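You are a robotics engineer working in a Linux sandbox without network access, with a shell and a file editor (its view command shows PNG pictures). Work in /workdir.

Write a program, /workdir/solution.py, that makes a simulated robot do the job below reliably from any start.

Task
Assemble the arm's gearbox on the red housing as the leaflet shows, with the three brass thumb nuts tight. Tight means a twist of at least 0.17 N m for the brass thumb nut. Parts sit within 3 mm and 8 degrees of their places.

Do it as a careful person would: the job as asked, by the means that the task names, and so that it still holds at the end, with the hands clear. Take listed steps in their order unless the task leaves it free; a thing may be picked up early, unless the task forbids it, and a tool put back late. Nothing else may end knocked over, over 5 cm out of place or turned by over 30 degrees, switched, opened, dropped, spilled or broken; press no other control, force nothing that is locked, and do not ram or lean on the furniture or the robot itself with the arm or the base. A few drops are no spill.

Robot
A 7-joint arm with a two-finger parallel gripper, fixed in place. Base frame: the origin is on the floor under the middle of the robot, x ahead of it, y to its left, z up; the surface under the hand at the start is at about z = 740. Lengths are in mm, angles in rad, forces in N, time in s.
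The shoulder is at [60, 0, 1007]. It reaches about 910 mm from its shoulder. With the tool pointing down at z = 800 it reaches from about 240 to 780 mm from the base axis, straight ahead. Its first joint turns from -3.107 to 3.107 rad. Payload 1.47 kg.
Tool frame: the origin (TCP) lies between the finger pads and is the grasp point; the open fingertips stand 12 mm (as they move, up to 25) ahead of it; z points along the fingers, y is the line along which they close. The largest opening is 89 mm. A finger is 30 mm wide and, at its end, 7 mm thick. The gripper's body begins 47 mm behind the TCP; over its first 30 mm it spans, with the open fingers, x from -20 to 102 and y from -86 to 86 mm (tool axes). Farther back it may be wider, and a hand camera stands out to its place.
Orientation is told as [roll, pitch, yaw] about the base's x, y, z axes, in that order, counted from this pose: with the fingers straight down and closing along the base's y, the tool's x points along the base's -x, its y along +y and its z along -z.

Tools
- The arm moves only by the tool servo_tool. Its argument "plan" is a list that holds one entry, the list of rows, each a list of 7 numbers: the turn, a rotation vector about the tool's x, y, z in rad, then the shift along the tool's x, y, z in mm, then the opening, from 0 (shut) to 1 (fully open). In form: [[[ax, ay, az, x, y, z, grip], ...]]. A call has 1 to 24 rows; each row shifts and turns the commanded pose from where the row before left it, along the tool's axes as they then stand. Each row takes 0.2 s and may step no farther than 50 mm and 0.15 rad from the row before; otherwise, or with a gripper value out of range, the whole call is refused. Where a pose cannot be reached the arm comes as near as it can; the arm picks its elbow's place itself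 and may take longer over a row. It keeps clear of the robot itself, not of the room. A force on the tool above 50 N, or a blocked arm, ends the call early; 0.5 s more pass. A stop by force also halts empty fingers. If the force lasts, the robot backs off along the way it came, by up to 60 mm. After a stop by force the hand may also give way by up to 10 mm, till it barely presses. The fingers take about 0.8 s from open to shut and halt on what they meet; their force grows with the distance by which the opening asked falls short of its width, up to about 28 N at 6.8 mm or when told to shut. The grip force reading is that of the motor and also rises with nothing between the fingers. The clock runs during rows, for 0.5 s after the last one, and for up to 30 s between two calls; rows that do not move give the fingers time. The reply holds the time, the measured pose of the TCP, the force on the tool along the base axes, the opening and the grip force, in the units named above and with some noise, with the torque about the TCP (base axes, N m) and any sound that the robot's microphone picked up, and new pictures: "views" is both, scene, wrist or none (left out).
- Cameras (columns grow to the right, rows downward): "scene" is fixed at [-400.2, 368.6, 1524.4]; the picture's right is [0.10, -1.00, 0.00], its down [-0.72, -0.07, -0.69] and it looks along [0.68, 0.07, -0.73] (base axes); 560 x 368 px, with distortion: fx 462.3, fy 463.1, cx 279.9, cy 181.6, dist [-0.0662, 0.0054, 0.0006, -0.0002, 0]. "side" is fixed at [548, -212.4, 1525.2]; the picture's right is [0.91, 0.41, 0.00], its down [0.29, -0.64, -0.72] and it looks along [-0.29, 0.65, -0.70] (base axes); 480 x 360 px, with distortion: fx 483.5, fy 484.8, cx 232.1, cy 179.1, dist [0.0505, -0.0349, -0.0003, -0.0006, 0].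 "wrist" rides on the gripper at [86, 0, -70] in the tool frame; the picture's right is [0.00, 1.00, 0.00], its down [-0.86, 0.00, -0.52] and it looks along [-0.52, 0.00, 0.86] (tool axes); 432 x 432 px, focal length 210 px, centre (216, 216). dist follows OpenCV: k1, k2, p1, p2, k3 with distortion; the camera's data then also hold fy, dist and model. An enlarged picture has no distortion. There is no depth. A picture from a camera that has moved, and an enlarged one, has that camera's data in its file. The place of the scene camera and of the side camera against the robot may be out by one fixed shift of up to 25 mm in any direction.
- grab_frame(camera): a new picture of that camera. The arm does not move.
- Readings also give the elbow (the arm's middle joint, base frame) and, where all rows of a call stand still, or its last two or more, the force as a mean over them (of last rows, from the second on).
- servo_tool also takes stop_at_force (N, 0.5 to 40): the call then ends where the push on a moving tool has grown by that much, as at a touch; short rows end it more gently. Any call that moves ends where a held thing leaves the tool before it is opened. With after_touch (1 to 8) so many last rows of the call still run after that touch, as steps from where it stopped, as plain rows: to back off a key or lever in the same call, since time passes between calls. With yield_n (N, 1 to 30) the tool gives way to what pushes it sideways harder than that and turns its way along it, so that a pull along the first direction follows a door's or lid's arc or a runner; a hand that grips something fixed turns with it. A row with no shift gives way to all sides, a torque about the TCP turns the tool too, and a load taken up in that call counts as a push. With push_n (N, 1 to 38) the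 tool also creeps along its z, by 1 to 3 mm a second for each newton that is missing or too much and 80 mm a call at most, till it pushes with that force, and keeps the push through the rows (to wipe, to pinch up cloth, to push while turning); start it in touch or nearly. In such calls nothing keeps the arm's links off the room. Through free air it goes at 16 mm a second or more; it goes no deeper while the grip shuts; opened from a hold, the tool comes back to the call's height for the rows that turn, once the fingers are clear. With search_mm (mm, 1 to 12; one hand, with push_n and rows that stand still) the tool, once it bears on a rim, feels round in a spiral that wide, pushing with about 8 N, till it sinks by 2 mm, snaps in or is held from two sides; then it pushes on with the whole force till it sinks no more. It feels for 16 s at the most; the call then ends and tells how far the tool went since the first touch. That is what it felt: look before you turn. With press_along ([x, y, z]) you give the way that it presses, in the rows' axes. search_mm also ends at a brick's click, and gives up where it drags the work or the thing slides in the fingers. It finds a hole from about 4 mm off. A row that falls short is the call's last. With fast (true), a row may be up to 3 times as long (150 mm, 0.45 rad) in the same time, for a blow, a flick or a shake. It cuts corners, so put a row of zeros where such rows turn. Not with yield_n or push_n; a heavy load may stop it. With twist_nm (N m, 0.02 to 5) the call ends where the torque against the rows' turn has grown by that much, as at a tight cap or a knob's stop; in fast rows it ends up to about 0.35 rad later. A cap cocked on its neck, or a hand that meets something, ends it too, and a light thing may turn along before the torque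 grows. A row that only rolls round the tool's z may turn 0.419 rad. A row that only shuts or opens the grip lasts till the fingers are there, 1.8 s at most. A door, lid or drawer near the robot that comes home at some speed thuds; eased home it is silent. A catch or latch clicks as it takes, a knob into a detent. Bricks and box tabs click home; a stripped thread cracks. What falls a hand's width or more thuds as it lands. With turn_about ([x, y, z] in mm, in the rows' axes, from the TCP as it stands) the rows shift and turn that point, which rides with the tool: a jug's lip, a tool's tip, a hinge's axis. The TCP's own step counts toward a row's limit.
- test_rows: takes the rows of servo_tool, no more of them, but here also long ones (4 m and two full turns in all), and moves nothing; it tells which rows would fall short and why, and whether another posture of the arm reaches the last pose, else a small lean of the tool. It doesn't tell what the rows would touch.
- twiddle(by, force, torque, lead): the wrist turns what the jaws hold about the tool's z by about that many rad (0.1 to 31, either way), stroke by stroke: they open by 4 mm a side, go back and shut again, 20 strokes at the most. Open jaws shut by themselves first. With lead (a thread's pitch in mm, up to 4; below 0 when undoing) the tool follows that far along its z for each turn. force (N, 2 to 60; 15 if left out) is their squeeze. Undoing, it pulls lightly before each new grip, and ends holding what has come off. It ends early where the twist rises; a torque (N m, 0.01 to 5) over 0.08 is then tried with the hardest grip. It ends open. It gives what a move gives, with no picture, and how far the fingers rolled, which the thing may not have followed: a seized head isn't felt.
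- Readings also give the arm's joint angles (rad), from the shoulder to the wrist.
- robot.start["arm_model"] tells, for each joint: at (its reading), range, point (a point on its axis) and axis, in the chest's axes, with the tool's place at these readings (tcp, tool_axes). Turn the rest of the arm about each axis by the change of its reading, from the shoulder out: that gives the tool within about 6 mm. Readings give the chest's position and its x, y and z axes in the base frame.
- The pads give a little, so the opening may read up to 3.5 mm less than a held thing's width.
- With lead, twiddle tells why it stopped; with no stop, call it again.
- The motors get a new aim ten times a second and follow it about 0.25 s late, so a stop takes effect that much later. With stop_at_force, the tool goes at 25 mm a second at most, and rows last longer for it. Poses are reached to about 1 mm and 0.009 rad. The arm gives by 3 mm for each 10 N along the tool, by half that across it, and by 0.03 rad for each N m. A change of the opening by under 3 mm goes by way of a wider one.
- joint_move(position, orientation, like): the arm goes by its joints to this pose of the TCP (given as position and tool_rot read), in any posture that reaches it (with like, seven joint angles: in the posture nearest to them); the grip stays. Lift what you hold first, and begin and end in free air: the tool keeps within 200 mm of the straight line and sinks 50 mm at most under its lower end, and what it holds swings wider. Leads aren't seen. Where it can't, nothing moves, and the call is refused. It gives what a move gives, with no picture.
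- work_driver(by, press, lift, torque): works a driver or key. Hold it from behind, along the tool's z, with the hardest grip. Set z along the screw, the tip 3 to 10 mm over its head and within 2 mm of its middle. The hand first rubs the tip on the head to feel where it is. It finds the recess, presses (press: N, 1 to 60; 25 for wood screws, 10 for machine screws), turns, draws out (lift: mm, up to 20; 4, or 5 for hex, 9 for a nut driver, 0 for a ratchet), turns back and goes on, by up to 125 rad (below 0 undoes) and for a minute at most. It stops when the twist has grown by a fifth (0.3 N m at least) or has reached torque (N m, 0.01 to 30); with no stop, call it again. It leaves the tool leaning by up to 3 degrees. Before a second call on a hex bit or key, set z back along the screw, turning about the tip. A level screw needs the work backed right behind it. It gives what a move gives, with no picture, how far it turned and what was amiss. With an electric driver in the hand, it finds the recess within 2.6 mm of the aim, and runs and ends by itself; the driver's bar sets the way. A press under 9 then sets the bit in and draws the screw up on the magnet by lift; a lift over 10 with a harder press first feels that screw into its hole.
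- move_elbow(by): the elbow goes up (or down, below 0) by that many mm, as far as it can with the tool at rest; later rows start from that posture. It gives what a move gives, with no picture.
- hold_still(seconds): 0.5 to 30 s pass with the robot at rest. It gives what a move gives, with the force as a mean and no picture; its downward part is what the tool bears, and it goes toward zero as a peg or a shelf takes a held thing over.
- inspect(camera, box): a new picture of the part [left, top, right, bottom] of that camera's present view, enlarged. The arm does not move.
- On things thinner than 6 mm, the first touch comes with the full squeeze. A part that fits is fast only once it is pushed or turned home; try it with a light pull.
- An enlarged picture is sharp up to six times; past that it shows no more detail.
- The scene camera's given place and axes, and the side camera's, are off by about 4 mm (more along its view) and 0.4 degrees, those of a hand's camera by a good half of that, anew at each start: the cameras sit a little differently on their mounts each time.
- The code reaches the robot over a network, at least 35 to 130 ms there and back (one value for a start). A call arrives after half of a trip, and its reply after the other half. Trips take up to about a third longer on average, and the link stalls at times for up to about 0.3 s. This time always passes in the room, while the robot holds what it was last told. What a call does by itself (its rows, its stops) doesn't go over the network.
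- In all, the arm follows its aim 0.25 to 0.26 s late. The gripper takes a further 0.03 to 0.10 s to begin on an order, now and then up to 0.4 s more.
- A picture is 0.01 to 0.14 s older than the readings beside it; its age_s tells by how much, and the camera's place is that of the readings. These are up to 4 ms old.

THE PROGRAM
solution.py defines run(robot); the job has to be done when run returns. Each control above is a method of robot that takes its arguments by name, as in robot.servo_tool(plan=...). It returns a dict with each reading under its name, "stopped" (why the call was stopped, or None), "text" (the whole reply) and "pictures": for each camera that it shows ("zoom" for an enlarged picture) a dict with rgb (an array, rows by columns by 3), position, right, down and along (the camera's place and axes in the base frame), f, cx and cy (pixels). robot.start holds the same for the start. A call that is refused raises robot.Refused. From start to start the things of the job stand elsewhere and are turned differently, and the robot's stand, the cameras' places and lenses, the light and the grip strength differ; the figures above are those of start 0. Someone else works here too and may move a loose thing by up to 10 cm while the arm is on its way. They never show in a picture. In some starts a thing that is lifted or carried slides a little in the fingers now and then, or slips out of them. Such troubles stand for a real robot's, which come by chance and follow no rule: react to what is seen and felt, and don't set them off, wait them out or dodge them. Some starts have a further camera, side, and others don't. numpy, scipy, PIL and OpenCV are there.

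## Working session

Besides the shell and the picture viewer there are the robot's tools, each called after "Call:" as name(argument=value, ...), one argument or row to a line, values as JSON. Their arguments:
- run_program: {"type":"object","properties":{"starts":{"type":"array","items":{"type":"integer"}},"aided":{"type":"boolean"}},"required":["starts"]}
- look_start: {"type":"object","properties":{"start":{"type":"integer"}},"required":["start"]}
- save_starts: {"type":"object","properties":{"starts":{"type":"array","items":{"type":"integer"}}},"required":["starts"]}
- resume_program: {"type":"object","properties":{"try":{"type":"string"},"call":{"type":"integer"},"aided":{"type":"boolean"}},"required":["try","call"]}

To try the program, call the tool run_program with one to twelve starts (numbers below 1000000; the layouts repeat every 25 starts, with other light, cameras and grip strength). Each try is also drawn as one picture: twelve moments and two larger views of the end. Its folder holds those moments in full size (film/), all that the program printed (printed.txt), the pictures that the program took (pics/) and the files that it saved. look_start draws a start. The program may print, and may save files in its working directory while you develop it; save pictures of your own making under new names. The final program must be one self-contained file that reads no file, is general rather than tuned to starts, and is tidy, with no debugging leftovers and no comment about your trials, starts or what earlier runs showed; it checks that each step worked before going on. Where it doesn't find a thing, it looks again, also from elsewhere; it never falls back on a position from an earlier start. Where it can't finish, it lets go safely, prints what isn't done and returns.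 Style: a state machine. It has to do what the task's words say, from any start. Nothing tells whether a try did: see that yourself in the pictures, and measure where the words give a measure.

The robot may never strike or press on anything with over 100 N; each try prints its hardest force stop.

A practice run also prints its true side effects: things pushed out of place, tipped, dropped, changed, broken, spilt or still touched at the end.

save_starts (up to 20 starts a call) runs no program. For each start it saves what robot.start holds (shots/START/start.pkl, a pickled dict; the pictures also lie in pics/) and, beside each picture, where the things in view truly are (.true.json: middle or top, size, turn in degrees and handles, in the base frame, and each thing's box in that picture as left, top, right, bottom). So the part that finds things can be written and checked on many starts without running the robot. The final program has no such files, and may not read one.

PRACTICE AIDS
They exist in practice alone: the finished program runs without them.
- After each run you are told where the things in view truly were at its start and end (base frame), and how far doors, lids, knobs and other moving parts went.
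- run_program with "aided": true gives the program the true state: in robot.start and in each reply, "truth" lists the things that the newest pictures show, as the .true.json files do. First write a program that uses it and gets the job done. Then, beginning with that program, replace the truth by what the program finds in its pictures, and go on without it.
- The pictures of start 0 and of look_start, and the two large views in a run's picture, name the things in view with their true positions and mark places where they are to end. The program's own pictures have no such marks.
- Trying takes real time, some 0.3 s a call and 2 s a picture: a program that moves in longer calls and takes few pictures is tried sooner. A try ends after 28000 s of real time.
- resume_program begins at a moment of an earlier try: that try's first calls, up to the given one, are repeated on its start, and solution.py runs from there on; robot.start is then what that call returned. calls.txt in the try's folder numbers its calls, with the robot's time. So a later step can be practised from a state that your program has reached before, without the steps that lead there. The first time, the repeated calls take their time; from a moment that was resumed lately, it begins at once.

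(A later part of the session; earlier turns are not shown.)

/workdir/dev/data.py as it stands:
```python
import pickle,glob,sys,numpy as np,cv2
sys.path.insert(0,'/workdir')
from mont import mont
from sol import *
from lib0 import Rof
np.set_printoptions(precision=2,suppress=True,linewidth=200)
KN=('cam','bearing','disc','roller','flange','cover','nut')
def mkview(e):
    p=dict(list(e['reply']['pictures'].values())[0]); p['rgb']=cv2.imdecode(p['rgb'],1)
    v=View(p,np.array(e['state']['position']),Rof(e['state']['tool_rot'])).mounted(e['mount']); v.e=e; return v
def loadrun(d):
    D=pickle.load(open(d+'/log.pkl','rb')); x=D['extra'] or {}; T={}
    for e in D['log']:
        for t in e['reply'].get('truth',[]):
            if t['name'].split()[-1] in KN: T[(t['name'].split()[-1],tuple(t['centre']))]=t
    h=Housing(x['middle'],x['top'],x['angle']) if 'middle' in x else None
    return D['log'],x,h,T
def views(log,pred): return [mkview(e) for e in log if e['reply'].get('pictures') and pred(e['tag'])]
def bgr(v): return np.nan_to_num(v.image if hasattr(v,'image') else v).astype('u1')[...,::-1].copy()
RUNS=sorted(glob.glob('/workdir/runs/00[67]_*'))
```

```bash
cd /workdir/dev; cat s1_core.py
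```

```text
"""Assembles the joint gearbox on the red housing, in the leaflet's order.

The hand camera is calibrated on the housing and the table is surveyed. Each part is then
measured from close by, gripped, checked in the hand, eased into place under a force guard
and checked again in a picture. Lengths are in mm, angles in rad, forces in N.
"""
from collections import namedtuple
from copy import copy
from dataclasses import dataclass, replace
from functools import cache
from itertools import product

import cv2
import numpy as np
from scipy.ndimage import gaussian_filter1d
from scipy.optimize import least_squares
from scipy.spatial.transform import Rotation

TURN = 2 * np.pi
UP = np.array([0.0, 0.0, 1.0])

# The robot.
SHOULDER, SHOULDER_HEIGHT = np.array([60.0, 0.0]), 1007.0
FULL_OPENING = 89.0
ROLL_RANGE, SHORTEST_STRETCH, LONGEST_STRETCH = 2.9, 150.0, 641.0
CAMERA_PLACE = np.array([85.6, 0.0, -70.5])
CAMERA_AXES = Rotation.from_matrix([[0, -0.8561, -0.5168], [1, 0, 0], [0, -0.5168, 0.8561]]).as_matrix()
CAMERA_FOCAL, CAMERA_SIZE = 210.1, 432

# The housing. Heights count from the top of its red plate.
TABLE_GUESS, PLATE_HEIGHT, PLATE_RADIUS, PLATE_THICKNESS = 740.0, 58.0, 70.0, 8.0
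FOOT_HALF_SIDE, FOOT_HEIGHT, MOTOR_RADIUS = 55.0, 6.0, 38.0
PIN_CIRCLE, PIN_TOP, SHAFT_TOP = 46.0, 22.0, 24.0
STUD_CIRCLE, POST_TOP, STUD_TOP = 61.0, 23.0, 40.0
PIN_ANGLES = np.arange(7) * TURN / 7
STUD_ANGLES = np.radians([90.0, 210.0, 330.0])
ECCENTRICITY = 3.0

# The leaflet stands behind the housing, on a card that leans back.
LEAFLET_HALF_WIDTH, LEAFLET_HEIGHT, LEAFLET_SLOPE = 210.0, 265.0, 0.364


class Setback(Exception):
    """A step did not go as planned; the job looks again and tries anew."""


class GiveUp(Exception):
    """The job cannot be finished."""


def wrap(angle, period=TURN):
    return (angle + period / 2) % period - period / 2


def unit(angle):
    return np.stack([np.cos(angle), np.sin(angle)], axis=-1)


def bearing_of(vector):
    return np.arctan2(vector[..., 1], vector[..., 0])


def length(vector):
    return np.linalg.norm(vector, axis=-1)


def normalised(vector):
    return vector / (length(vector)[..., None] + 1e-9)


def at_height(xy, z):
    xy = np.asarray(xy, float)
    return np.concatenate([xy, np.broadcast_to(z, xy.shape[:-1])[..., None]], axis=-1)


def about_z(angle):
    c, s = np.cos(angle), np.sin(angle)
    return np.array([[c, -s, 0], [s, c, 0], [0, 0, 1.0]])


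def azimuth(point):
    return bearing_of(np.asarray(point)[:2] - SHOULDER)


def tool_axes(heading, lean=0.0):
    """Tool axes with the camera side toward `heading`; `lean` points the fingers that way too."""
    c, s = np.cos(lean), np.sin(lean)
    return about_z(heading) @ np.array([[c, 0, s], [0, -1.0, 0], [s, 0, -c]])


def fingertip(opening):
    """How far the fingertips stand ahead of the TCP."""
    return float(np.interp(opening, [0, 27, 44, 65, 89], [25.0, 25.0, 23.7, 19.8, 12.0]))


class Pose(namedtuple("Pose", "place heading lean", defaults=[0.0])):
    """A pose of the TCP. The heading is not wrapped: it counts on as the wrist rolls."""

    @property
    def axes(self):
        return tool_axes(self.heading, self.lean)

    def shifted(self, step):
        return self._replace(place=self.place + step)

    def at(self, z):
        return self._replace(place=at_height(self.place[:2], z))

    def toward(self, goal, share):
        return Pose(*(here + share * (there - here) for here, there in zip(self, goal)))

    def drawn_in(self, distance):
        return self.shifted(at_height(-distance * unit(azimuth(self.place)), 0.0))

    @property
    def stretch(self):
        """The distance from the shoulder to the wrist."""
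        along = self.axes[:, 2]
        flange = self.place - 247 * along - at_height(SHOULDER, SHOULDER_HEIGHT)
        return np.hypot(flange @ along, length(np.cross(flange, along)) - 76)

    def reach_margin(self):
        """How much farther out or in the arm could go; negative where it cannot come."""
        if abs(self.heading - azimuth(self.place)) > ROLL_RANGE:
            return -1000.0
        return min(LONGEST_STRETCH - self.stretch, self.stretch - SHORTEST_STRETCH)


class Arm:
    """Moves the tool through absolute poses and keeps track of the commanded one."""

    def __init__(self, robot):
        self.robot = robot
        self.reading = robot.start
        self.grip = min(1.0, self.width / FULL_OPENING)
        self.holding = 0.0   # the opening that the held part gives
        self.resync()

    @property
    def place(self):
        return np.array(self.reading["position"], float)

    @property
    def axes(self):
        return Rotation.from_euler("xyz", self.reading["tool_rot"]).as_matrix() @ np.diag([-1.0, 1, -1])

    @property
    def width(self):
        return self.reading["grip_width"]

    @property
    def force(self):
        return np.array(self.reading["wrist_force"], float)

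    @property
    def pose(self):
        """The commanded pose."""
        x = self.aim_axes[:, 0]
        joints = self.reading["joint angles"]
        rough = azimuth(self.aim_place) - joints[6]
        return Pose(self.aim_place.copy(), rough + wrap(bearing_of(x) - rough), np.arcsin(x[2]))

    def resync(self, share=1.0):
        """Draws the believed command toward the measured pose."""
        if share == 1.0:
            self.aim_place, self.aim_axes = self.place, self.axes
            return
        self.aim_place = self.aim_place + share * (self.place - self.aim_place)
        error = Rotation.from_matrix(self.aim_axes.T @ self.axes).as_rotvec()
        self.aim_axes = self.aim_axes @ Rotation.from_rotvec(share * error).as_matrix()

    def call(self, tool, **arguments):
        reply = getattr(self.robot, tool)(**arguments)
        if "position" in reply:
            self.reading = reply
        return reply

    def _rows(self, poses, step):
        """Rows that lead through the poses, easing in and out on each leg."""
        rows, here = [], self.pose
        for goal in poses:
            span = max(length(goal.place - here.place) / step,
                       np.hypot(goal.heading - here.heading, goal.lean - here.lean) / 0.13)
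            count = max(1, int(np.ceil(span)))
            shares = np.ones(1) if span < 0.3 else np.r_[0.5, np.ones(count), 0.5]
            for share in np.cumsum(shares) / shares.sum():
                pose = here.toward(goal, share)
                turn = Rotation.from_matrix(self.aim_axes.T @ pose.axes).as_rotvec()
                turn *= min(1.0, 0.149 / max(length(turn), 1e-9))
                rows.append([*turn, *(self.aim_axes.T @ (pose.place - self.aim_place)), self.grip])
                self.aim_place = pose.place
                self.aim_axes = self.aim_axes @ Rotation.from_rotvec(turn).as_matrix()
            here = goal
        return rows

    def _still(self, count):
        return [[0, 0, 0, 0, 0, 0, self.grip]] * count

    def _send(self, rows, **options):
        """Sends the rows and returns why they were stopped, or None."""
        for first in range(0, len(rows), 24):
            plan = [[[float(value) for value in row] for row in rows[first:first + 24]]]
            stopped = self.call("servo_tool", plan=plan, **options)["stopped"]
            if self.holding and ("left the tool" in (stopped or "") or self.width < self.holding - 3.5):
                self.holding = 0.0
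                raise Setback("it slipped out of the fingers")
            if stopped:
                return stopped
        return None

    def move(self, *poses, step=45.0):
        """Goes through the poses in free air."""
        for way, tolerance in ((poses, 3), (poses[-1:], 6)):
            stopped = self._send(self._rows(way, step) + self._still(1))
            missed = length(self.place - self.aim_place)
            if stopped or missed > 15:
                break
            self.resync(0.25 if missed < 3 else 1.0)
            if missed < tolerance:
                return
        raise Setback(stopped or f"the hand ended {missed:.0f} mm from its aim")

    def feel(self, goal, force, step=4.0):
        """Goes toward a pose until something pushes back; tells whether something did."""
        start = self.aim_place
        stopped = self._send(self._rows([goal], step), stop_at_force=force)
        if stopped:
            way = (goal.place - start) / max(length(goal.place - start), 1e-9)
            self.aim_place = start + way * ((self.place - start) @ way)
        return bool(stopped)

    def press(self, force, rows=5, **options):
        """Pushes along the fingers with a steady force."""
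        self._send(self._still(rows), push_n=force, **options)
        self.resync()

    def set_opening(self, width):
        self.grip, self.holding = float(np.clip(width / FULL_OPENING, 0, 1)), 0.0
        self._send(self._still(1))

    def shut(self):
        self.set_opening(0)
        self.holding = self.width

    def tidy_elbow(self):
        """Brings the elbow back over the arm's plane where it has wandered off."""
        joints = list(self.reading["joint angles"])
        if abs(joints[2]) < 0.6:
            return
        pose = self.pose
        like = [azimuth(pose.place), joints[1], 0.0, joints[3], 0.0, joints[5],
                azimuth(pose.place) - pose.heading]
        try:
            self.call("joint_move", position=self.reading["position"],
                      orientation=self.reading["tool_rot"], like=[float(q) for q in like])
        except self.robot.Refused:
            return
        self.resync()
```

```bash
cd /workdir/dev; sed -n 1,420p s4_job.py
```

```text
# ---------------------------------------------------------------- the job

@dataclass(eq=False)
class Step:
    """A part to be fitted. Heights are those of its underside over the red plate."""
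    kind: Kind
    number: int
    entry: float   # where it first meets what it goes onto
    seat: float    # where it rests in the end


STEPS = (Step(CAM, 0, SHAFT_TOP, 0.0), Step(BEARING, 0, 12.0, 0.0), Step(DISC, 0, 12.0, 0.0),
         *(Step(ROLLER, k, PIN_TOP, 0.0) for k in range(7)),
         Step(FLANGE, 0, 9.0, 2.0), Step(COVER, 0, STUD_TOP, POST_TOP),
         *(Step(NUT, k, 34.0, POST_TOP + 5) for k in range(3)))
CARRY_HEIGHT = 26.0
NUT_PITCH, NUT_TORQUES = 1.0, (0.25, 0.3, 0.3, 0.23)
STATES_PER_STEP = 80


class Job:
    """The state machine. Each state is a method that returns the next state."""

    def __init__(self, robot):
        self.arm = Arm(robot)
        self.home = self.arm.pose
        self.mount = np.zeros(6)
        self.housing = self.leaflet = None
        self.outward = self.flat = 0.0   # the directions across the mat and of the shaft's flat
        self.todo = list(STEPS)
        self.loose = []      # the parts that are known to lie about
        self.fitted = []     # the parts in their seats
        self.part = None     # the part being worked on, where it was last
        self.held = None     # that part in the tool's axes, while it is in the fingers
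        self.rest_lean = 0.0
        self.goal = None     # the pose that brings the held part to its seat
        self.lookouts, self.leads, self.examined, self.doubts = [], [], [], []   # of a search for a lost part
        self.begin_step()

    def begin_step(self):
        self.visits = 0
        self.failures = []   # the states that met a setback
        self.grasps = []     # the poses in which the hand went for a part
        self.regripped = self.twisted = False

    def run(self):
        state = self.find_housing
        try:
            while state:
                state = self.advance(state)
        except GiveUp as reason:
            self.let_go()
            print(f"Not done, as {reason}: " + ", ".join(step.kind.name for step in self.todo))

    def advance(self, state):
        self.visits += state not in (self.search, self.examine)
        if self.visits > STATES_PER_STEP:
            raise GiveUp("a step failed again and again")
        try:
            return state()
        except (Setback, self.arm.robot.Refused) as trouble:
            print(f"{self.part.kind.name if self.part else 'start'}: {trouble}")
            self.failures.append(state)
            return self.recover

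    # ---- helpers

    @property
    def step(self):
        return self.todo[0]

    @property
    def others(self):
        return [part for part in self.loose if part is not self.part] + self.fitted

    @property
    def room(self):
        return Room(self.housing, self.leaflet, self.others)

    @property
    def floor(self):
        """The level at which the empty hand passes over everything."""
        return self.housing.top + 85

    def stands(self, part):
        """Whether a part stands upright on the table."""
        return part.tilt < 0.15 and part.place[2] < self.housing.table + 3

    def missing(self, kind):
        """Whether fewer parts of a kind are known to lie about than are still to be fitted."""
        return sum(part.kind is kind for part in self.loose) < sum(step.kind is kind for step in self.todo)

    def seat_of(self, step):
        """The part of this step as it is to sit."""
        housing, kind = self.housing, step.kind
        place, turn = housing.middle, 0.0
        if kind is CAM:
            place, turn = housing.middle + ECCENTRICITY * unit(self.flat), self.flat
        elif kind in (BEARING, DISC):
            place = self.fitted[0].place[:2]
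            turn = housing.angle - wrap(bearing_of(place - housing.middle) - housing.angle) / 6 + TURN / 12
        elif kind is ROLLER:
            place = housing.pins[step.number]
        elif kind is FLANGE:
            turn = self.fitted[2].turn
        elif kind is COVER:
            turn = housing.angle + STUD_ANGLES[0]
        else:
            place = housing.studs[step.number]
        return Part(kind, at_height(place, housing.top + step.seat), turn)

    def in_world(self, held):
        place, axes = self.arm.place, self.arm.axes
        return Part(held.kind, place + axes @ held.place, held.turn + bearing_of(axes[:, 0]), 0.0, axes @ held.axis)

    def load(self):
        """Points all over the held part, in the tool's axes."""
        return (self.in_world(self.held).hull() - self.arm.place) @ self.arm.axes

    def height(self):
        """Of the held part's underside over the red plate."""
        return self.in_world(self.held).place[2] - self.housing.top

    def travel(self, goal):
        """Takes the empty hand to a pose, by a way that passes over the gearbox."""
        arm = self.arm
        way_down = way_up(goal, self.floor)[::-1] + [goal]
        way = way_up(arm.pose, self.floor)
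        arm.move(*way, *way_across([arm.pose, *way][-1], way_down[0]))
        arm.tidy_elbow()
        if way_down[1:]:
            arm.move(*way_down[1:])

    def convey(self, goal):
        """Carries the held part to a pose, slowly and no higher than it has to go."""
        arm, load = self.arm, self.load()
        cruise = self.housing.table + CARRY_HEIGHT - min((load @ pose.axes[2]).min() for pose in (arm.pose, goal))
        load = np.concatenate([load, hand_points(arm.width, arm.width)])
        arm.move(*self.room.route(arm.pose, goal, load, cruise), step=25)

    def snap(self, target=None, half=None):
        """A picture of the hand camera: all of it, or enlarged round a target."""
        arm = self.arm
        if target is None:
            picture = arm.call("grab_frame", camera="wrist")["pictures"]["wrist"]
        else:
            eye, axes = camera_pose(arm.place, arm.axes, self.mount)
            corners = (target + ring(half, 0.0, 16)[0] - eye) @ axes
            pixels = CAMERA_SIZE / 2 + CAMERA_FOCAL * corners[:, :2] / np.maximum(corners[:, 2:], 1.0)
            side = int(np.clip(np.ptp(pixels, axis=0).max(), 72, CAMERA_SIZE))
            left, top = np.clip((pixels.min(axis=0) + pixels.max(axis=0) - side) / 2, 0, CAMERA_SIZE - side)
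            box = [int(left), int(top), int(left) + side, int(top) + side]
            picture = arm.call("inspect", camera="wrist", box=box)["pictures"]["zoom"]
        return View(picture, arm.place, arm.axes).mounted(self.mount)

    def look_down(self, kind, place):
        """A close picture of a place from nearly straight above."""
        eye = at_height(place[:2], max(self.housing.table + 232, place[2] + 170))
        heading = azimuth(place)
        away = place[:2] - self.housing.middle
        if PLATE_RADIUS < length(away) < 95 + kind.radius:
            eye[:2] += 25 * away / length(away)
        eye[:2] += max(0.0, kind.radius - 35) * unit(heading)
        pose = camera_at(eye, heading)
        self.travel(pose if pose.reach_margin() > 0 else overhead_pose(place, 240))
        return self.snap(place + kind.face[2] * UP, kind.radius + 14)

    def overhead_lookout(self, place):
        """A place on the table, and the pose from which to look for things round it."""
        spot = at_height(place[:2], self.housing.table)
        return spot, overhead_pose(spot, 290)

    def survey_lookouts(self):
        spots = [(-100, -290), (100, -290), (100, -100), (100, 100), (100, 290), (-100, 290), (-100, 100), (-100, -100)]
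        places = self.housing.middle + np.array(spots) @ about_z(self.outward)[:2, :2].T
        return [self.overhead_lookout(place) for place in places]

    def slanting_lookouts(self):
        """Lookouts all round the housing that also show the table under the red plate."""
        housing, lookouts = self.housing, []
        for heading in azimuth(housing.middle) + np.array([-2.6, -1.55, -0.5, 0.5, 1.55, 2.6]):
            poses = [camera_at(at_height(housing.middle + out * unit(heading), housing.table + 225), heading)
                     for out in (210, 180, 150, 120)]
            spot = at_height(housing.middle + 100 * unit(heading), housing.table)
            lookouts += [(spot, pose) for pose in poses if self.is_free(pose)][:1]
        return lookouts

    def is_free(self, pose):
        """Whether the open hand can come to a pose above the gearbox."""
        hand = pose.place + hand_points(0, FULL_OPENING) @ pose.axes.T
        return pose.reach_margin() > 0 and self.leaflet.gap(hand).min() > 15

    def look_wide(self, spot, pose):
        self.travel(pose)
        return self.snap(spot, 150)

    def look_round(self, kind, place):
        """Close pictures of a place from up to four sides."""
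        housing, poses = self.housing, []
        for turn, out in product(np.arange(-2.8, 2.9, 0.4), (-80, 0, 45, 90, 140, 190)):
            heading = azimuth(place) + turn
            eye = at_height(place[:2] + out * unit(heading), housing.top + 185)
            pose = camera_at(eye, heading, 0.45 * (out < 0))
            if self.is_free(pose):
                poses.append((eye, pose))
        for margin in (-3, 3, min(kind.radius, 14)) * bool(place[2] < housing.top):
            clear = [(eye, pose) for eye, pose in poses if not housing.hides(eye, place, margin)]
            poses = clear if len(clear) > 2 or margin < 0 else poses
        chosen = sorted(poses, key=lambda pair: length(pair[0] - place) + abs(pair[1].heading - azimuth(place)))[:1]
        for _ in range(3 * len(chosen)):
            chosen.append(max(poses, key=lambda pair: min(length(pair[0] - eye) for eye, _ in chosen)
                              - 2 * length(pair[0] - place) - 8 * abs(pair[1].heading - azimuth(place))))
        views = []
        for pose in sorted((pose for _, pose in chosen), key=lambda pose: pose.heading) or [overhead_pose(place, 240)]:
            try:
                self.travel(pose)
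                views.append(self.snap(place, 1.2 * kind.radius + 25))
            except Setback:
                self.arm.resync()
        return views or [self.snap()]

    def clear_of_fingers(self, view):
        """A test for the points that the fingers do not hide from the hand camera."""
        width = self.arm.width

        def shown(points):
            shares = np.linspace(0, 0.6, 25)[:, None, None]
            x, y, z = np.moveaxis((points + shares * (view.eye - points) - view.tool_place) @ view.tool_axes, -1, 0)
            return ~((np.abs(x) < 17) & (z < 26) & (np.abs(np.abs(y) - width / 2 - 8) < 9)).any(axis=0)
        return shown

    # ---- states: finding things

    def find_housing(self):
        arm = self.arm
        views = [View(picture) for picture in arm.robot.start["pictures"].values()]
        guesses = sorted((spot_plate(view, SHOULDER + [200, 0], 750) for view in views), key=lambda g: -g[1])
        places = [place for place, score in guesses if score > 0.2]
        places += [SHOULDER + 520 * unit(angle) for angle in (0.5, 0.0, 1.0, -0.5, 1.5, -1.0, -1.5)]
        for place in places:
            for _ in range(2):
                arm.move(overhead_pose(at_height(place, TABLE_GUESS), 400))
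                view = self.snap()
                seen, score = spot_plate(view, place, 400)
                if score < 0.4:
                    break
                if score > 0.7 and length(seen - place) < 80:
                    self.housing = Housing(seen, TABLE_GUESS + PLATE_HEIGHT)
                    self.outward = mat_direction(view, self.housing)
                    return self.measure_housing
                place = seen
        raise GiveUp("the red housing was not found")

    def measure_housing(self):
        arm, middle = self.arm, at_height(self.housing.middle, self.housing.top)
        views = []
        for turn, lean, back, height in ((0.0, 0.3, 0, 190), (1.0, 0.0, 70, 170), (2.0, -0.15, 70, 170),
                                         (0.7, 0.0, 10, 250), (-0.8, 0.3, -20, 180), (-2.0, 0.0, 50, 165),
                                         (-1.0, 0.0, 0, 165)):
            heading = azimuth(middle) + turn
            pose = camera_at(middle + at_height(back * unit(heading), height), heading, lean)
            if pose.reach_margin() > 0:
                arm.move(pose)
                views.append(self.snap(middle, 85))
        self.housing, self.mount = calibrate(views, self.housing)
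        shaft = at_height(self.housing.middle, self.housing.top + SHAFT_TOP)
        self.flat, _ = shaft_flat(self.snap(shaft, 10), self.housing)
        return self.measure_leaflet

    def measure_leaflet(self):
        self.travel(overhead_pose(at_height(self.housing.middle + 130 * unit(self.outward), self.housing.table), 420))
        self.leaflet = find_leaflet(self.snap(), self.housing, self.outward)
        return self.survey

    def survey(self):
        self.loose = sift([part for spot, pose in self.survey_lookouts()
                           for part in loose_parts(self.look_wide(spot, pose), spot, 170, self.housing)])
        return self.choose

    def choose(self):
        """Takes up the next step with a fallen part if there is one, else with the nearest."""
        if not self.todo:
            return self.park
        seat = self.seat_of(self.step)
        parts = [part for part in self.loose if part.kind is seat.kind]
        if not parts:
            self.part = seat
            return self.begin_search
        self.part = min(parts, key=lambda part: (self.stands(part), length(part.place - seat.place)
                                                 - 200 * min(part.quality, 0.7)))
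        return self.locate if self.stands(self.part) else self.begin_search

    def locate(self):
        guess = self.part
        self.arm.set_opening(guess.kind.waist + 16)
        part = find_part(self.look_down(guess.kind, guess.place), guess.kind, guess.place, 8)
        if part is None:
            raise Setback("it is not where it was")
        self.loose[self.loose.index(guess)] = self.part = part
        return self.grip

    # ---- states: fitting a part

    def reach_for(self, grasp):
        """Brings the open fingers down round the part, unless the last picture on the way shows that it has moved."""
        arm, part = self.arm, self.part
        if abs(arm.width - grasp.opening) > 3:
            arm.set_opening(grasp.opening)
        tips = grasp.pose.place[2] - pad_drop(grasp.width, grasp.pose.lean)
        self.travel(grasp.raised(max(30, part.hull()[:, 2].max() + 20 - tips)))
        if self.stands(part):
            view = self.snap(part.top, part.kind.radius + 14)
            seen = measure_part(view, part, self.clear_of_fingers(view), 0.1)
            print("hover", part.kind.name, seen.place - part.place, seen.quality)
            if not self.housing.hides(view.eye, part.top) and (seen.quality < 0.4 or length(seen.place - part.place) > 1.5):
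                return False
        if arm.feel(grasp.pose, 8) and length(arm.place - grasp.pose.place) > 2.5:
            arm.move(grasp.raised(30), step=15)
            raise Setback("the fingers met something on the way down")
        return True

    def grip(self):
        arm, part, kind, room = self.arm, self.part, self.part.kind, self.room
        grasp = self.stands(part) and plan_grasp(part, room) or plan_fetch(part, room, self.grasps)
        print("grasp", grasp)
        if grasp is None:
            return self.make_room
        self.grasps.append(grasp.pose)
        if not self.reach_for(grasp):
            return self.locate
        arm.shut()
        narrowest = grasp.width if self.stands(part) else min(kind.waist, kind.height)
        if not narrowest - 4 < arm.width < grasp.width + (2.5 if kind.reversible or self.stands(part) else 7):
            arm.set_opening(grasp.opening)
            arm.move(grasp.raised(30), step=15)
            raise Setback("the fingers did not close on it")
        self.loose.remove(part)
        axes = arm.axes
        place = (part.place - arm.place) @ axes - [0, (part.centre - arm.place) @ axes[:, 1], 0]
        self.held = Part(kind, place, part.turn - bearing_of(axes[:, 0]), 0.0, np.array(part.axis) @ axes)
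        self.rest_lean = grasp.rest_lean or 0.0
        away = at_height(part.centre[:2] - self.housing.middle, 0.0)
        slide = normalised(away) * max(0.0, PLATE_RADIUS + kind.radius + 9 - length(away)) * (part.place[2] < self.housing.top - 25)
        arm.move(*[arm.pose.shifted(4 * UP)] * bool(slide.any()), grasp.raised(CARRY_HEIGHT).shifted(slide), step=15)
        return self.carry if grasp.rest_lean is None and kind is self.step.kind else self.set_down

    def make_room(self):
        """Turns to the nearest neighbour of a part that the hand cannot get at."""
        gaps = {other: length(other.place - self.part.centre) - other.kind.radius - self.part.kind.radius
                for other in self.loose if other is not self.part and self.stands(other)}
        if min(gaps.values(), default=np.inf) > 70:
            raise GiveUp(f"the hand cannot get at the {self.part.kind.name}")
        self.part = min(gaps, key=gaps.get)
        return self.locate

    def set_down(self):
        """Sets the held part on a free place of the mat, turned toward upright."""
        arm, held = self.arm, self.held
        turned = abs(self.rest_lean - arm.pose.lean) > 0.1
        start = arm.pose._replace(lean=np.median([0.0, arm.pose.lean, self.rest_lean]))
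        start = start if within_reach(start) else arm.pose
        goal = plan_rest(held, self.load(), start, self.rest_lean, self.room, self.outward)
        print("rest", goal)
        if goal is None:
            raise GiveUp("the mat has no free place")
        above = goal.shifted((15 + turned * min(held.kind.radius, 40)) * UP)
        self.convey(above._replace(lean=start.lean))
        if start.lean != above.lean:
            arm.move(above)
        arm.feel(goal.shifted(-3 * UP), 4, step=2)
        self.part = self.in_world(held)
        arm.set_opening(arm.width + 14)
        arm.move(arm.pose.shifted(-25 * arm.axes[:, 2]), step=15)
        if turned or not self.stands(self.part):
            return self.begin_search
        self.part = Part(held.kind, at_height(self.part.place[:2], self.housing.table), self.part.turn, 1.0)
        self.loose.append(self.part)
        return self.choose

    def carry(self):
        arm, held, seat = self.arm, self.held, self.seat_of(self.step)
        ahead, now = azimuth(seat.place), arm.pose.heading
        turns = HEADINGS
        if held.kind.period:
            turns = wrap(seat.turn - held.turn - ahead + np.arange(0, TURN - 0.1, held.kind.period))
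        poses = [Pose(seat.place - tool_axes(ahead + turn) @ held.place, ahead + turn) for turn in turns]
        room, hand = self.room, hand_points(held.kind.waist, held.kind.waist + 8)
        room.columns = room.columns[room.columns[:, 3] > seat.place[2] + held.kind.tips]
        self.goal = max(poses, key=lambda pose: min(room.clearance(pose, hand), 5)
                        - 0.3 * abs(pose.heading - ahead) - 0.2 * abs(pose.heading - now))
        self.convey(self.goal.at(self.room.headroom(self.goal, self.load())))
        return self.check_hold

    def check_hold(self):
        """Makes up for a turn of the part in the fingers, and grips it anew if it has slid."""
        arm, kind, guess = self.arm, self.held.kind, self.in_world(self.held)
        view = self.snap(guess.top, kind.radius + 10)
        seen = measure_part(view, guess, self.clear_of_fingers(view), 0.3)
        turn = seen.turn - guess.turn
        print("held", (seen.place - guess.place) @ arm.axes, np.degrees(turn).round(1), round(seen.quality, 2), arm.width)
        if (seen.quality < 0.4 or length(seen.place - guess.place) > 1.8) and not self.regripped:
            self.regripped = True
            raise Setback("it has slid in the fingers")
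        if kind.marks and seen.quality > 0.55 and abs(turn) > (0.07 if kind is CAM else 0.012):
            self.held.turn += turn
            heading = self.goal.heading - turn
            self.goal = Pose(self.seat_of(self.step).place - tool_axes(heading) @ self.held.place, heading)
            arm.move(self.goal.at(arm.pose.place[2]))
        return self.insert

    def insert(self):
        arm, step = self.arm, self.step
        depth = 2 + (step.entry if step.kind is NUT else step.seat)
        touched = arm.feel(self.goal.shifted(-3 * UP), 10, step=3)
        print("insert", step.kind.name, touched, round(self.height(), 1), arm.force, (arm.place - self.goal.place)[:2])
        for _ in range(2):
            if self.height() > depth:
                arm.press(15, search_mm=4)
```

```bash
cd /workdir/dev; sed -n 420,600p s4_job.py; ps aux | grep ev.py | head; cat /tmp/ev.txt
```

```text
                arm.press(15, search_mm=4)
                print("search", round(self.height(), 1), arm.force)
        if self.height() > depth:
            raise Setback("it does not go in")
        self.part = self.seat_of(step)
        return self.tighten if step.kind is NUT else self.release

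    def tighten(self):
        """Runs the nut down till the twist rises, then gives it a few firm strokes."""
        arm = self.arm

        def twist(by, torque):
            reply = arm.call("twiddle", by=by, force=20, torque=torque, lead=NUT_PITCH)
            print("twiddle", torque, arm.place[2] - self.housing.top, reply["stopped"], reply.get("fingers rolled"))
            return "torque asked for" in (reply["stopped"] or "")

        arm.holding = 0.0
        self.twisted = any(twist(31, 0.2) for _ in range(5)) and sum(twist(3, torque) for torque in NUT_TORQUES) > 0
        arm.resync()
        arm.grip = arm.width / FULL_OPENING
        return self.release

    def release(self):
        self.arm.set_opening(self.part.kind.waist + 8)
        self.arm.move(self.arm.pose._replace(lean=0.0).at(self.floor + 5), step=20)
        return self.check_height

    def check_height(self):
        """Seen at a slant, a part that sits too high seems to stand beside its seat."""
        seat = self.seat_of(self.step)
        view = self.snap(seat.top, seat.kind.radius + 14)
        seen = find_part(view, seat.kind, seat.place, 8, self.clear_of_fingers(view))
        print("seated", seen and ((seen.place - seat.place) @ self.arm.axes, round(seen.quality, 2)))
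        if seen is None or length(seen.place - seat.place) > (2.4 if seat.kind in (DISC, COVER) else 1.7):
            raise Setback("it does not seem to be in its seat")
        if seat.kind is NUT and not self.twisted:
            raise Setback("it is not tight yet")
        return self.check_turn

    def check_turn(self):
        seat = self.seat_of(self.step)
        kind = seat.kind
        if kind.marks:
            seen = measure_part(self.look_down(kind, seat.place), seat)
            turn = wrap(seen.turn - seat.turn, kind.period)
            print("above", seen.place - seat.place, np.degrees(turn).round(1), round(seen.quality, 2))
            if seen.quality > 0.5:
                seat = self.part = seen
            if seen.quality > 0.5 and abs(turn) > {CAM: 0.3, DISC: 0.07}.get(kind, 0.11):
                print(f"{kind.name}: it sits turned")
                self.loose.append(seen)
                return self.grip
        self.fitted.append(seat)
        self.todo.pop(0)
        self.begin_step()
        return self.choose

    def park(self):
        self.arm.move(*way_up(self.arm.pose, self.floor + 100), self.home)

    # ---- states: getting over a setback

    def recover(self):
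        arm = self.arm
        arm.call("hold_still", seconds=1.0)
        arm.resync()
        if self.part is None:
            return self.find_housing
        if self.failures[-1] in (self.search, self.examine):
            return self.examine
        if arm.grip == 0:
            self.part = self.in_world(self.held)
        if arm.grip == 0 and arm.width > 5:
            arm.holding = arm.width
            return self.put_down if self.failures[-2:] == [self.set_down] * 2 else self.set_down
        return self.begin_search

    def put_down(self):
        """Lowers the held part where it is, till it bears on something, and lets go."""
        arm = self.arm
        arm.feel(arm.pose.at(self.housing.table + 15), 4)
        arm.set_opening(arm.width + 14)
        return self.begin_search

    def begin_search(self):
        """Lists where to look: where the part was last, round the housing, and then everywhere."""
        arm, last = self.arm, self.part.centre[:2]
        self.loose = [part for part in self.loose if part is not self.part]
        missing = self.missing(self.part.kind)
        lookouts = self.survey_lookouts() * missing
        lookouts += self.slanting_lookouts() * bool(missing or length(last - self.housing.middle) < 160)
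        self.lookouts = [self.overhead_lookout(last)] + sorted(lookouts, key=lambda pair: length(pair[0][:2] - last))
        self.examined, self.doubts = [], []
        if arm.pose.place[2] < self.floor - 2:
            arm.move(*way_up(arm.pose, self.floor))
        arm.set_opening(FULL_OPENING)
        return self.search

    def search(self):
        """Takes the next picture, and notes the places in it where the part may be."""
        kind, housing, known = self.part.kind, self.housing, self.others
        if not self.lookouts:
            return self.weigh_doubts if self.missing(kind) else self.choose
        spot, pose = self.lookouts.pop(0)
        view = self.look_wide(spot, pose)
        new = [part for part in sift(loose_parts(view, spot, 170, housing))
               if all(length(part.place - other.place) > 6 for other in known)]
        self.loose += [part for part in new if part.kind is not kind and part.quality > 0.55
                       and any(step.kind is part.kind for step in self.todo)]
        strays = [pair for pair in stray_places(view, kind, spot, 170, housing, self.others)
                  if not self.leaflet.hides(view.eye, pair[1])]
        print("search", spot, [(p.kind.name, p.place, round(p.quality, 2)) for p in new], [(round(float(m), 2), p) for m, p in strays[:4]])
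        self.leads = [part.centre for part in new if part.kind is kind] + [p for m, p in strays[:3] if m > 0.25]
        if length(spot[:2] - housing.middle) < PLATE_RADIUS + 10 and self.part.place[2] > housing.top - 5:
            self.leads.append(at_height(spot[:2], housing.top + 15 + kind.height / 2))
        return self.examine

    def examine(self):
        """Looks closely at the next lead, and sees how the part lies if it is there."""
        kind = self.part.kind
        self.leads = [lead for lead in self.leads if all(length(lead - old) > 12 for old in self.examined)]
        if not self.leads:
            return self.search
        lead = self.leads.pop(0)
        self.examined.append(lead)
        part = fit_body(self.look_round(kind, lead), kind, lead, self.housing, self.others)
        print("examine", lead, part.centre, np.array(part.axis), round(part.quality, 2))
        if part.quality < sure_fit(kind):
            self.doubts.append(part)
            return self.examine
        self.part = part
        return self.take_up

    def weigh_doubts(self):
        """With no clear sighting anywhere, turns to the best of the doubtful ones."""
        kind = self.part.kind
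        for part in sorted(self.doubts, key=lambda part: -part.quality):
            attempts = sum(length(pose.place - part.centre) < kind.radius + 35 for pose in self.grasps)
            if part.quality > 0.65 * sure_fit(kind) and attempts < 3 and plan_fetch(part, self.room, self.grasps):
                self.part = part
                return self.take_up
        raise GiveUp(f"the {kind.name} was not found")

    def take_up(self):
        """Goes on with a part that has been found again, which may have fallen into a seat."""
        part, kind = self.part, self.part.kind
        for step in self.todo:
            if step.kind is kind is self.step.kind and part.tilt < 0.12:
                off = part.place - self.seat_of(step).place
                if length(off[:2]) < 2.5 and off[2] < (9 if kind is NUT else 2):
                    self.todo.insert(0, self.todo.pop(self.todo.index(step)))
                    loose_nut = kind is NUT and not (self.twisted and off[2] < 2)
                    return self.take_hold_of_nut if loose_nut else self.check_turn
        if self.stands(part):
            self.part = Part(kind, at_height(part.centre[:2], self.housing.table), 0.0, 1.0)
        self.loose.append(self.part)
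        return self.locate if self.stands(part) else self.grip

    def take_hold_of_nut(self):
        """Brings the fingers round a nut that sits on its stud."""
        self.part = Part(NUT, at_height(self.seat_of(self.step).place[:2], self.part.place[2]))
        grasp = plan_grasp(self.part, self.room)
        if grasp is None:
            raise GiveUp("the hand cannot get at the nut")
        self.reach_for(grasp)
        return self.tighten

    def let_go(self):
        """Puts down what is held and lifts the hand clear."""
        arm = self.arm
        try:
            if arm.holding:
                self.put_down()
            if self.housing:
                arm.move(*way_up(arm.pose, self.floor + 40), step=20)
        except (Setback, arm.robot.Refused):
            arm.set_opening(arm.width + 14)


def run(robot):
    Job(robot).run()
agent     7209  0.0  0.0   4320  2648 ?        S    01:43   0:00 grep ev.py
```

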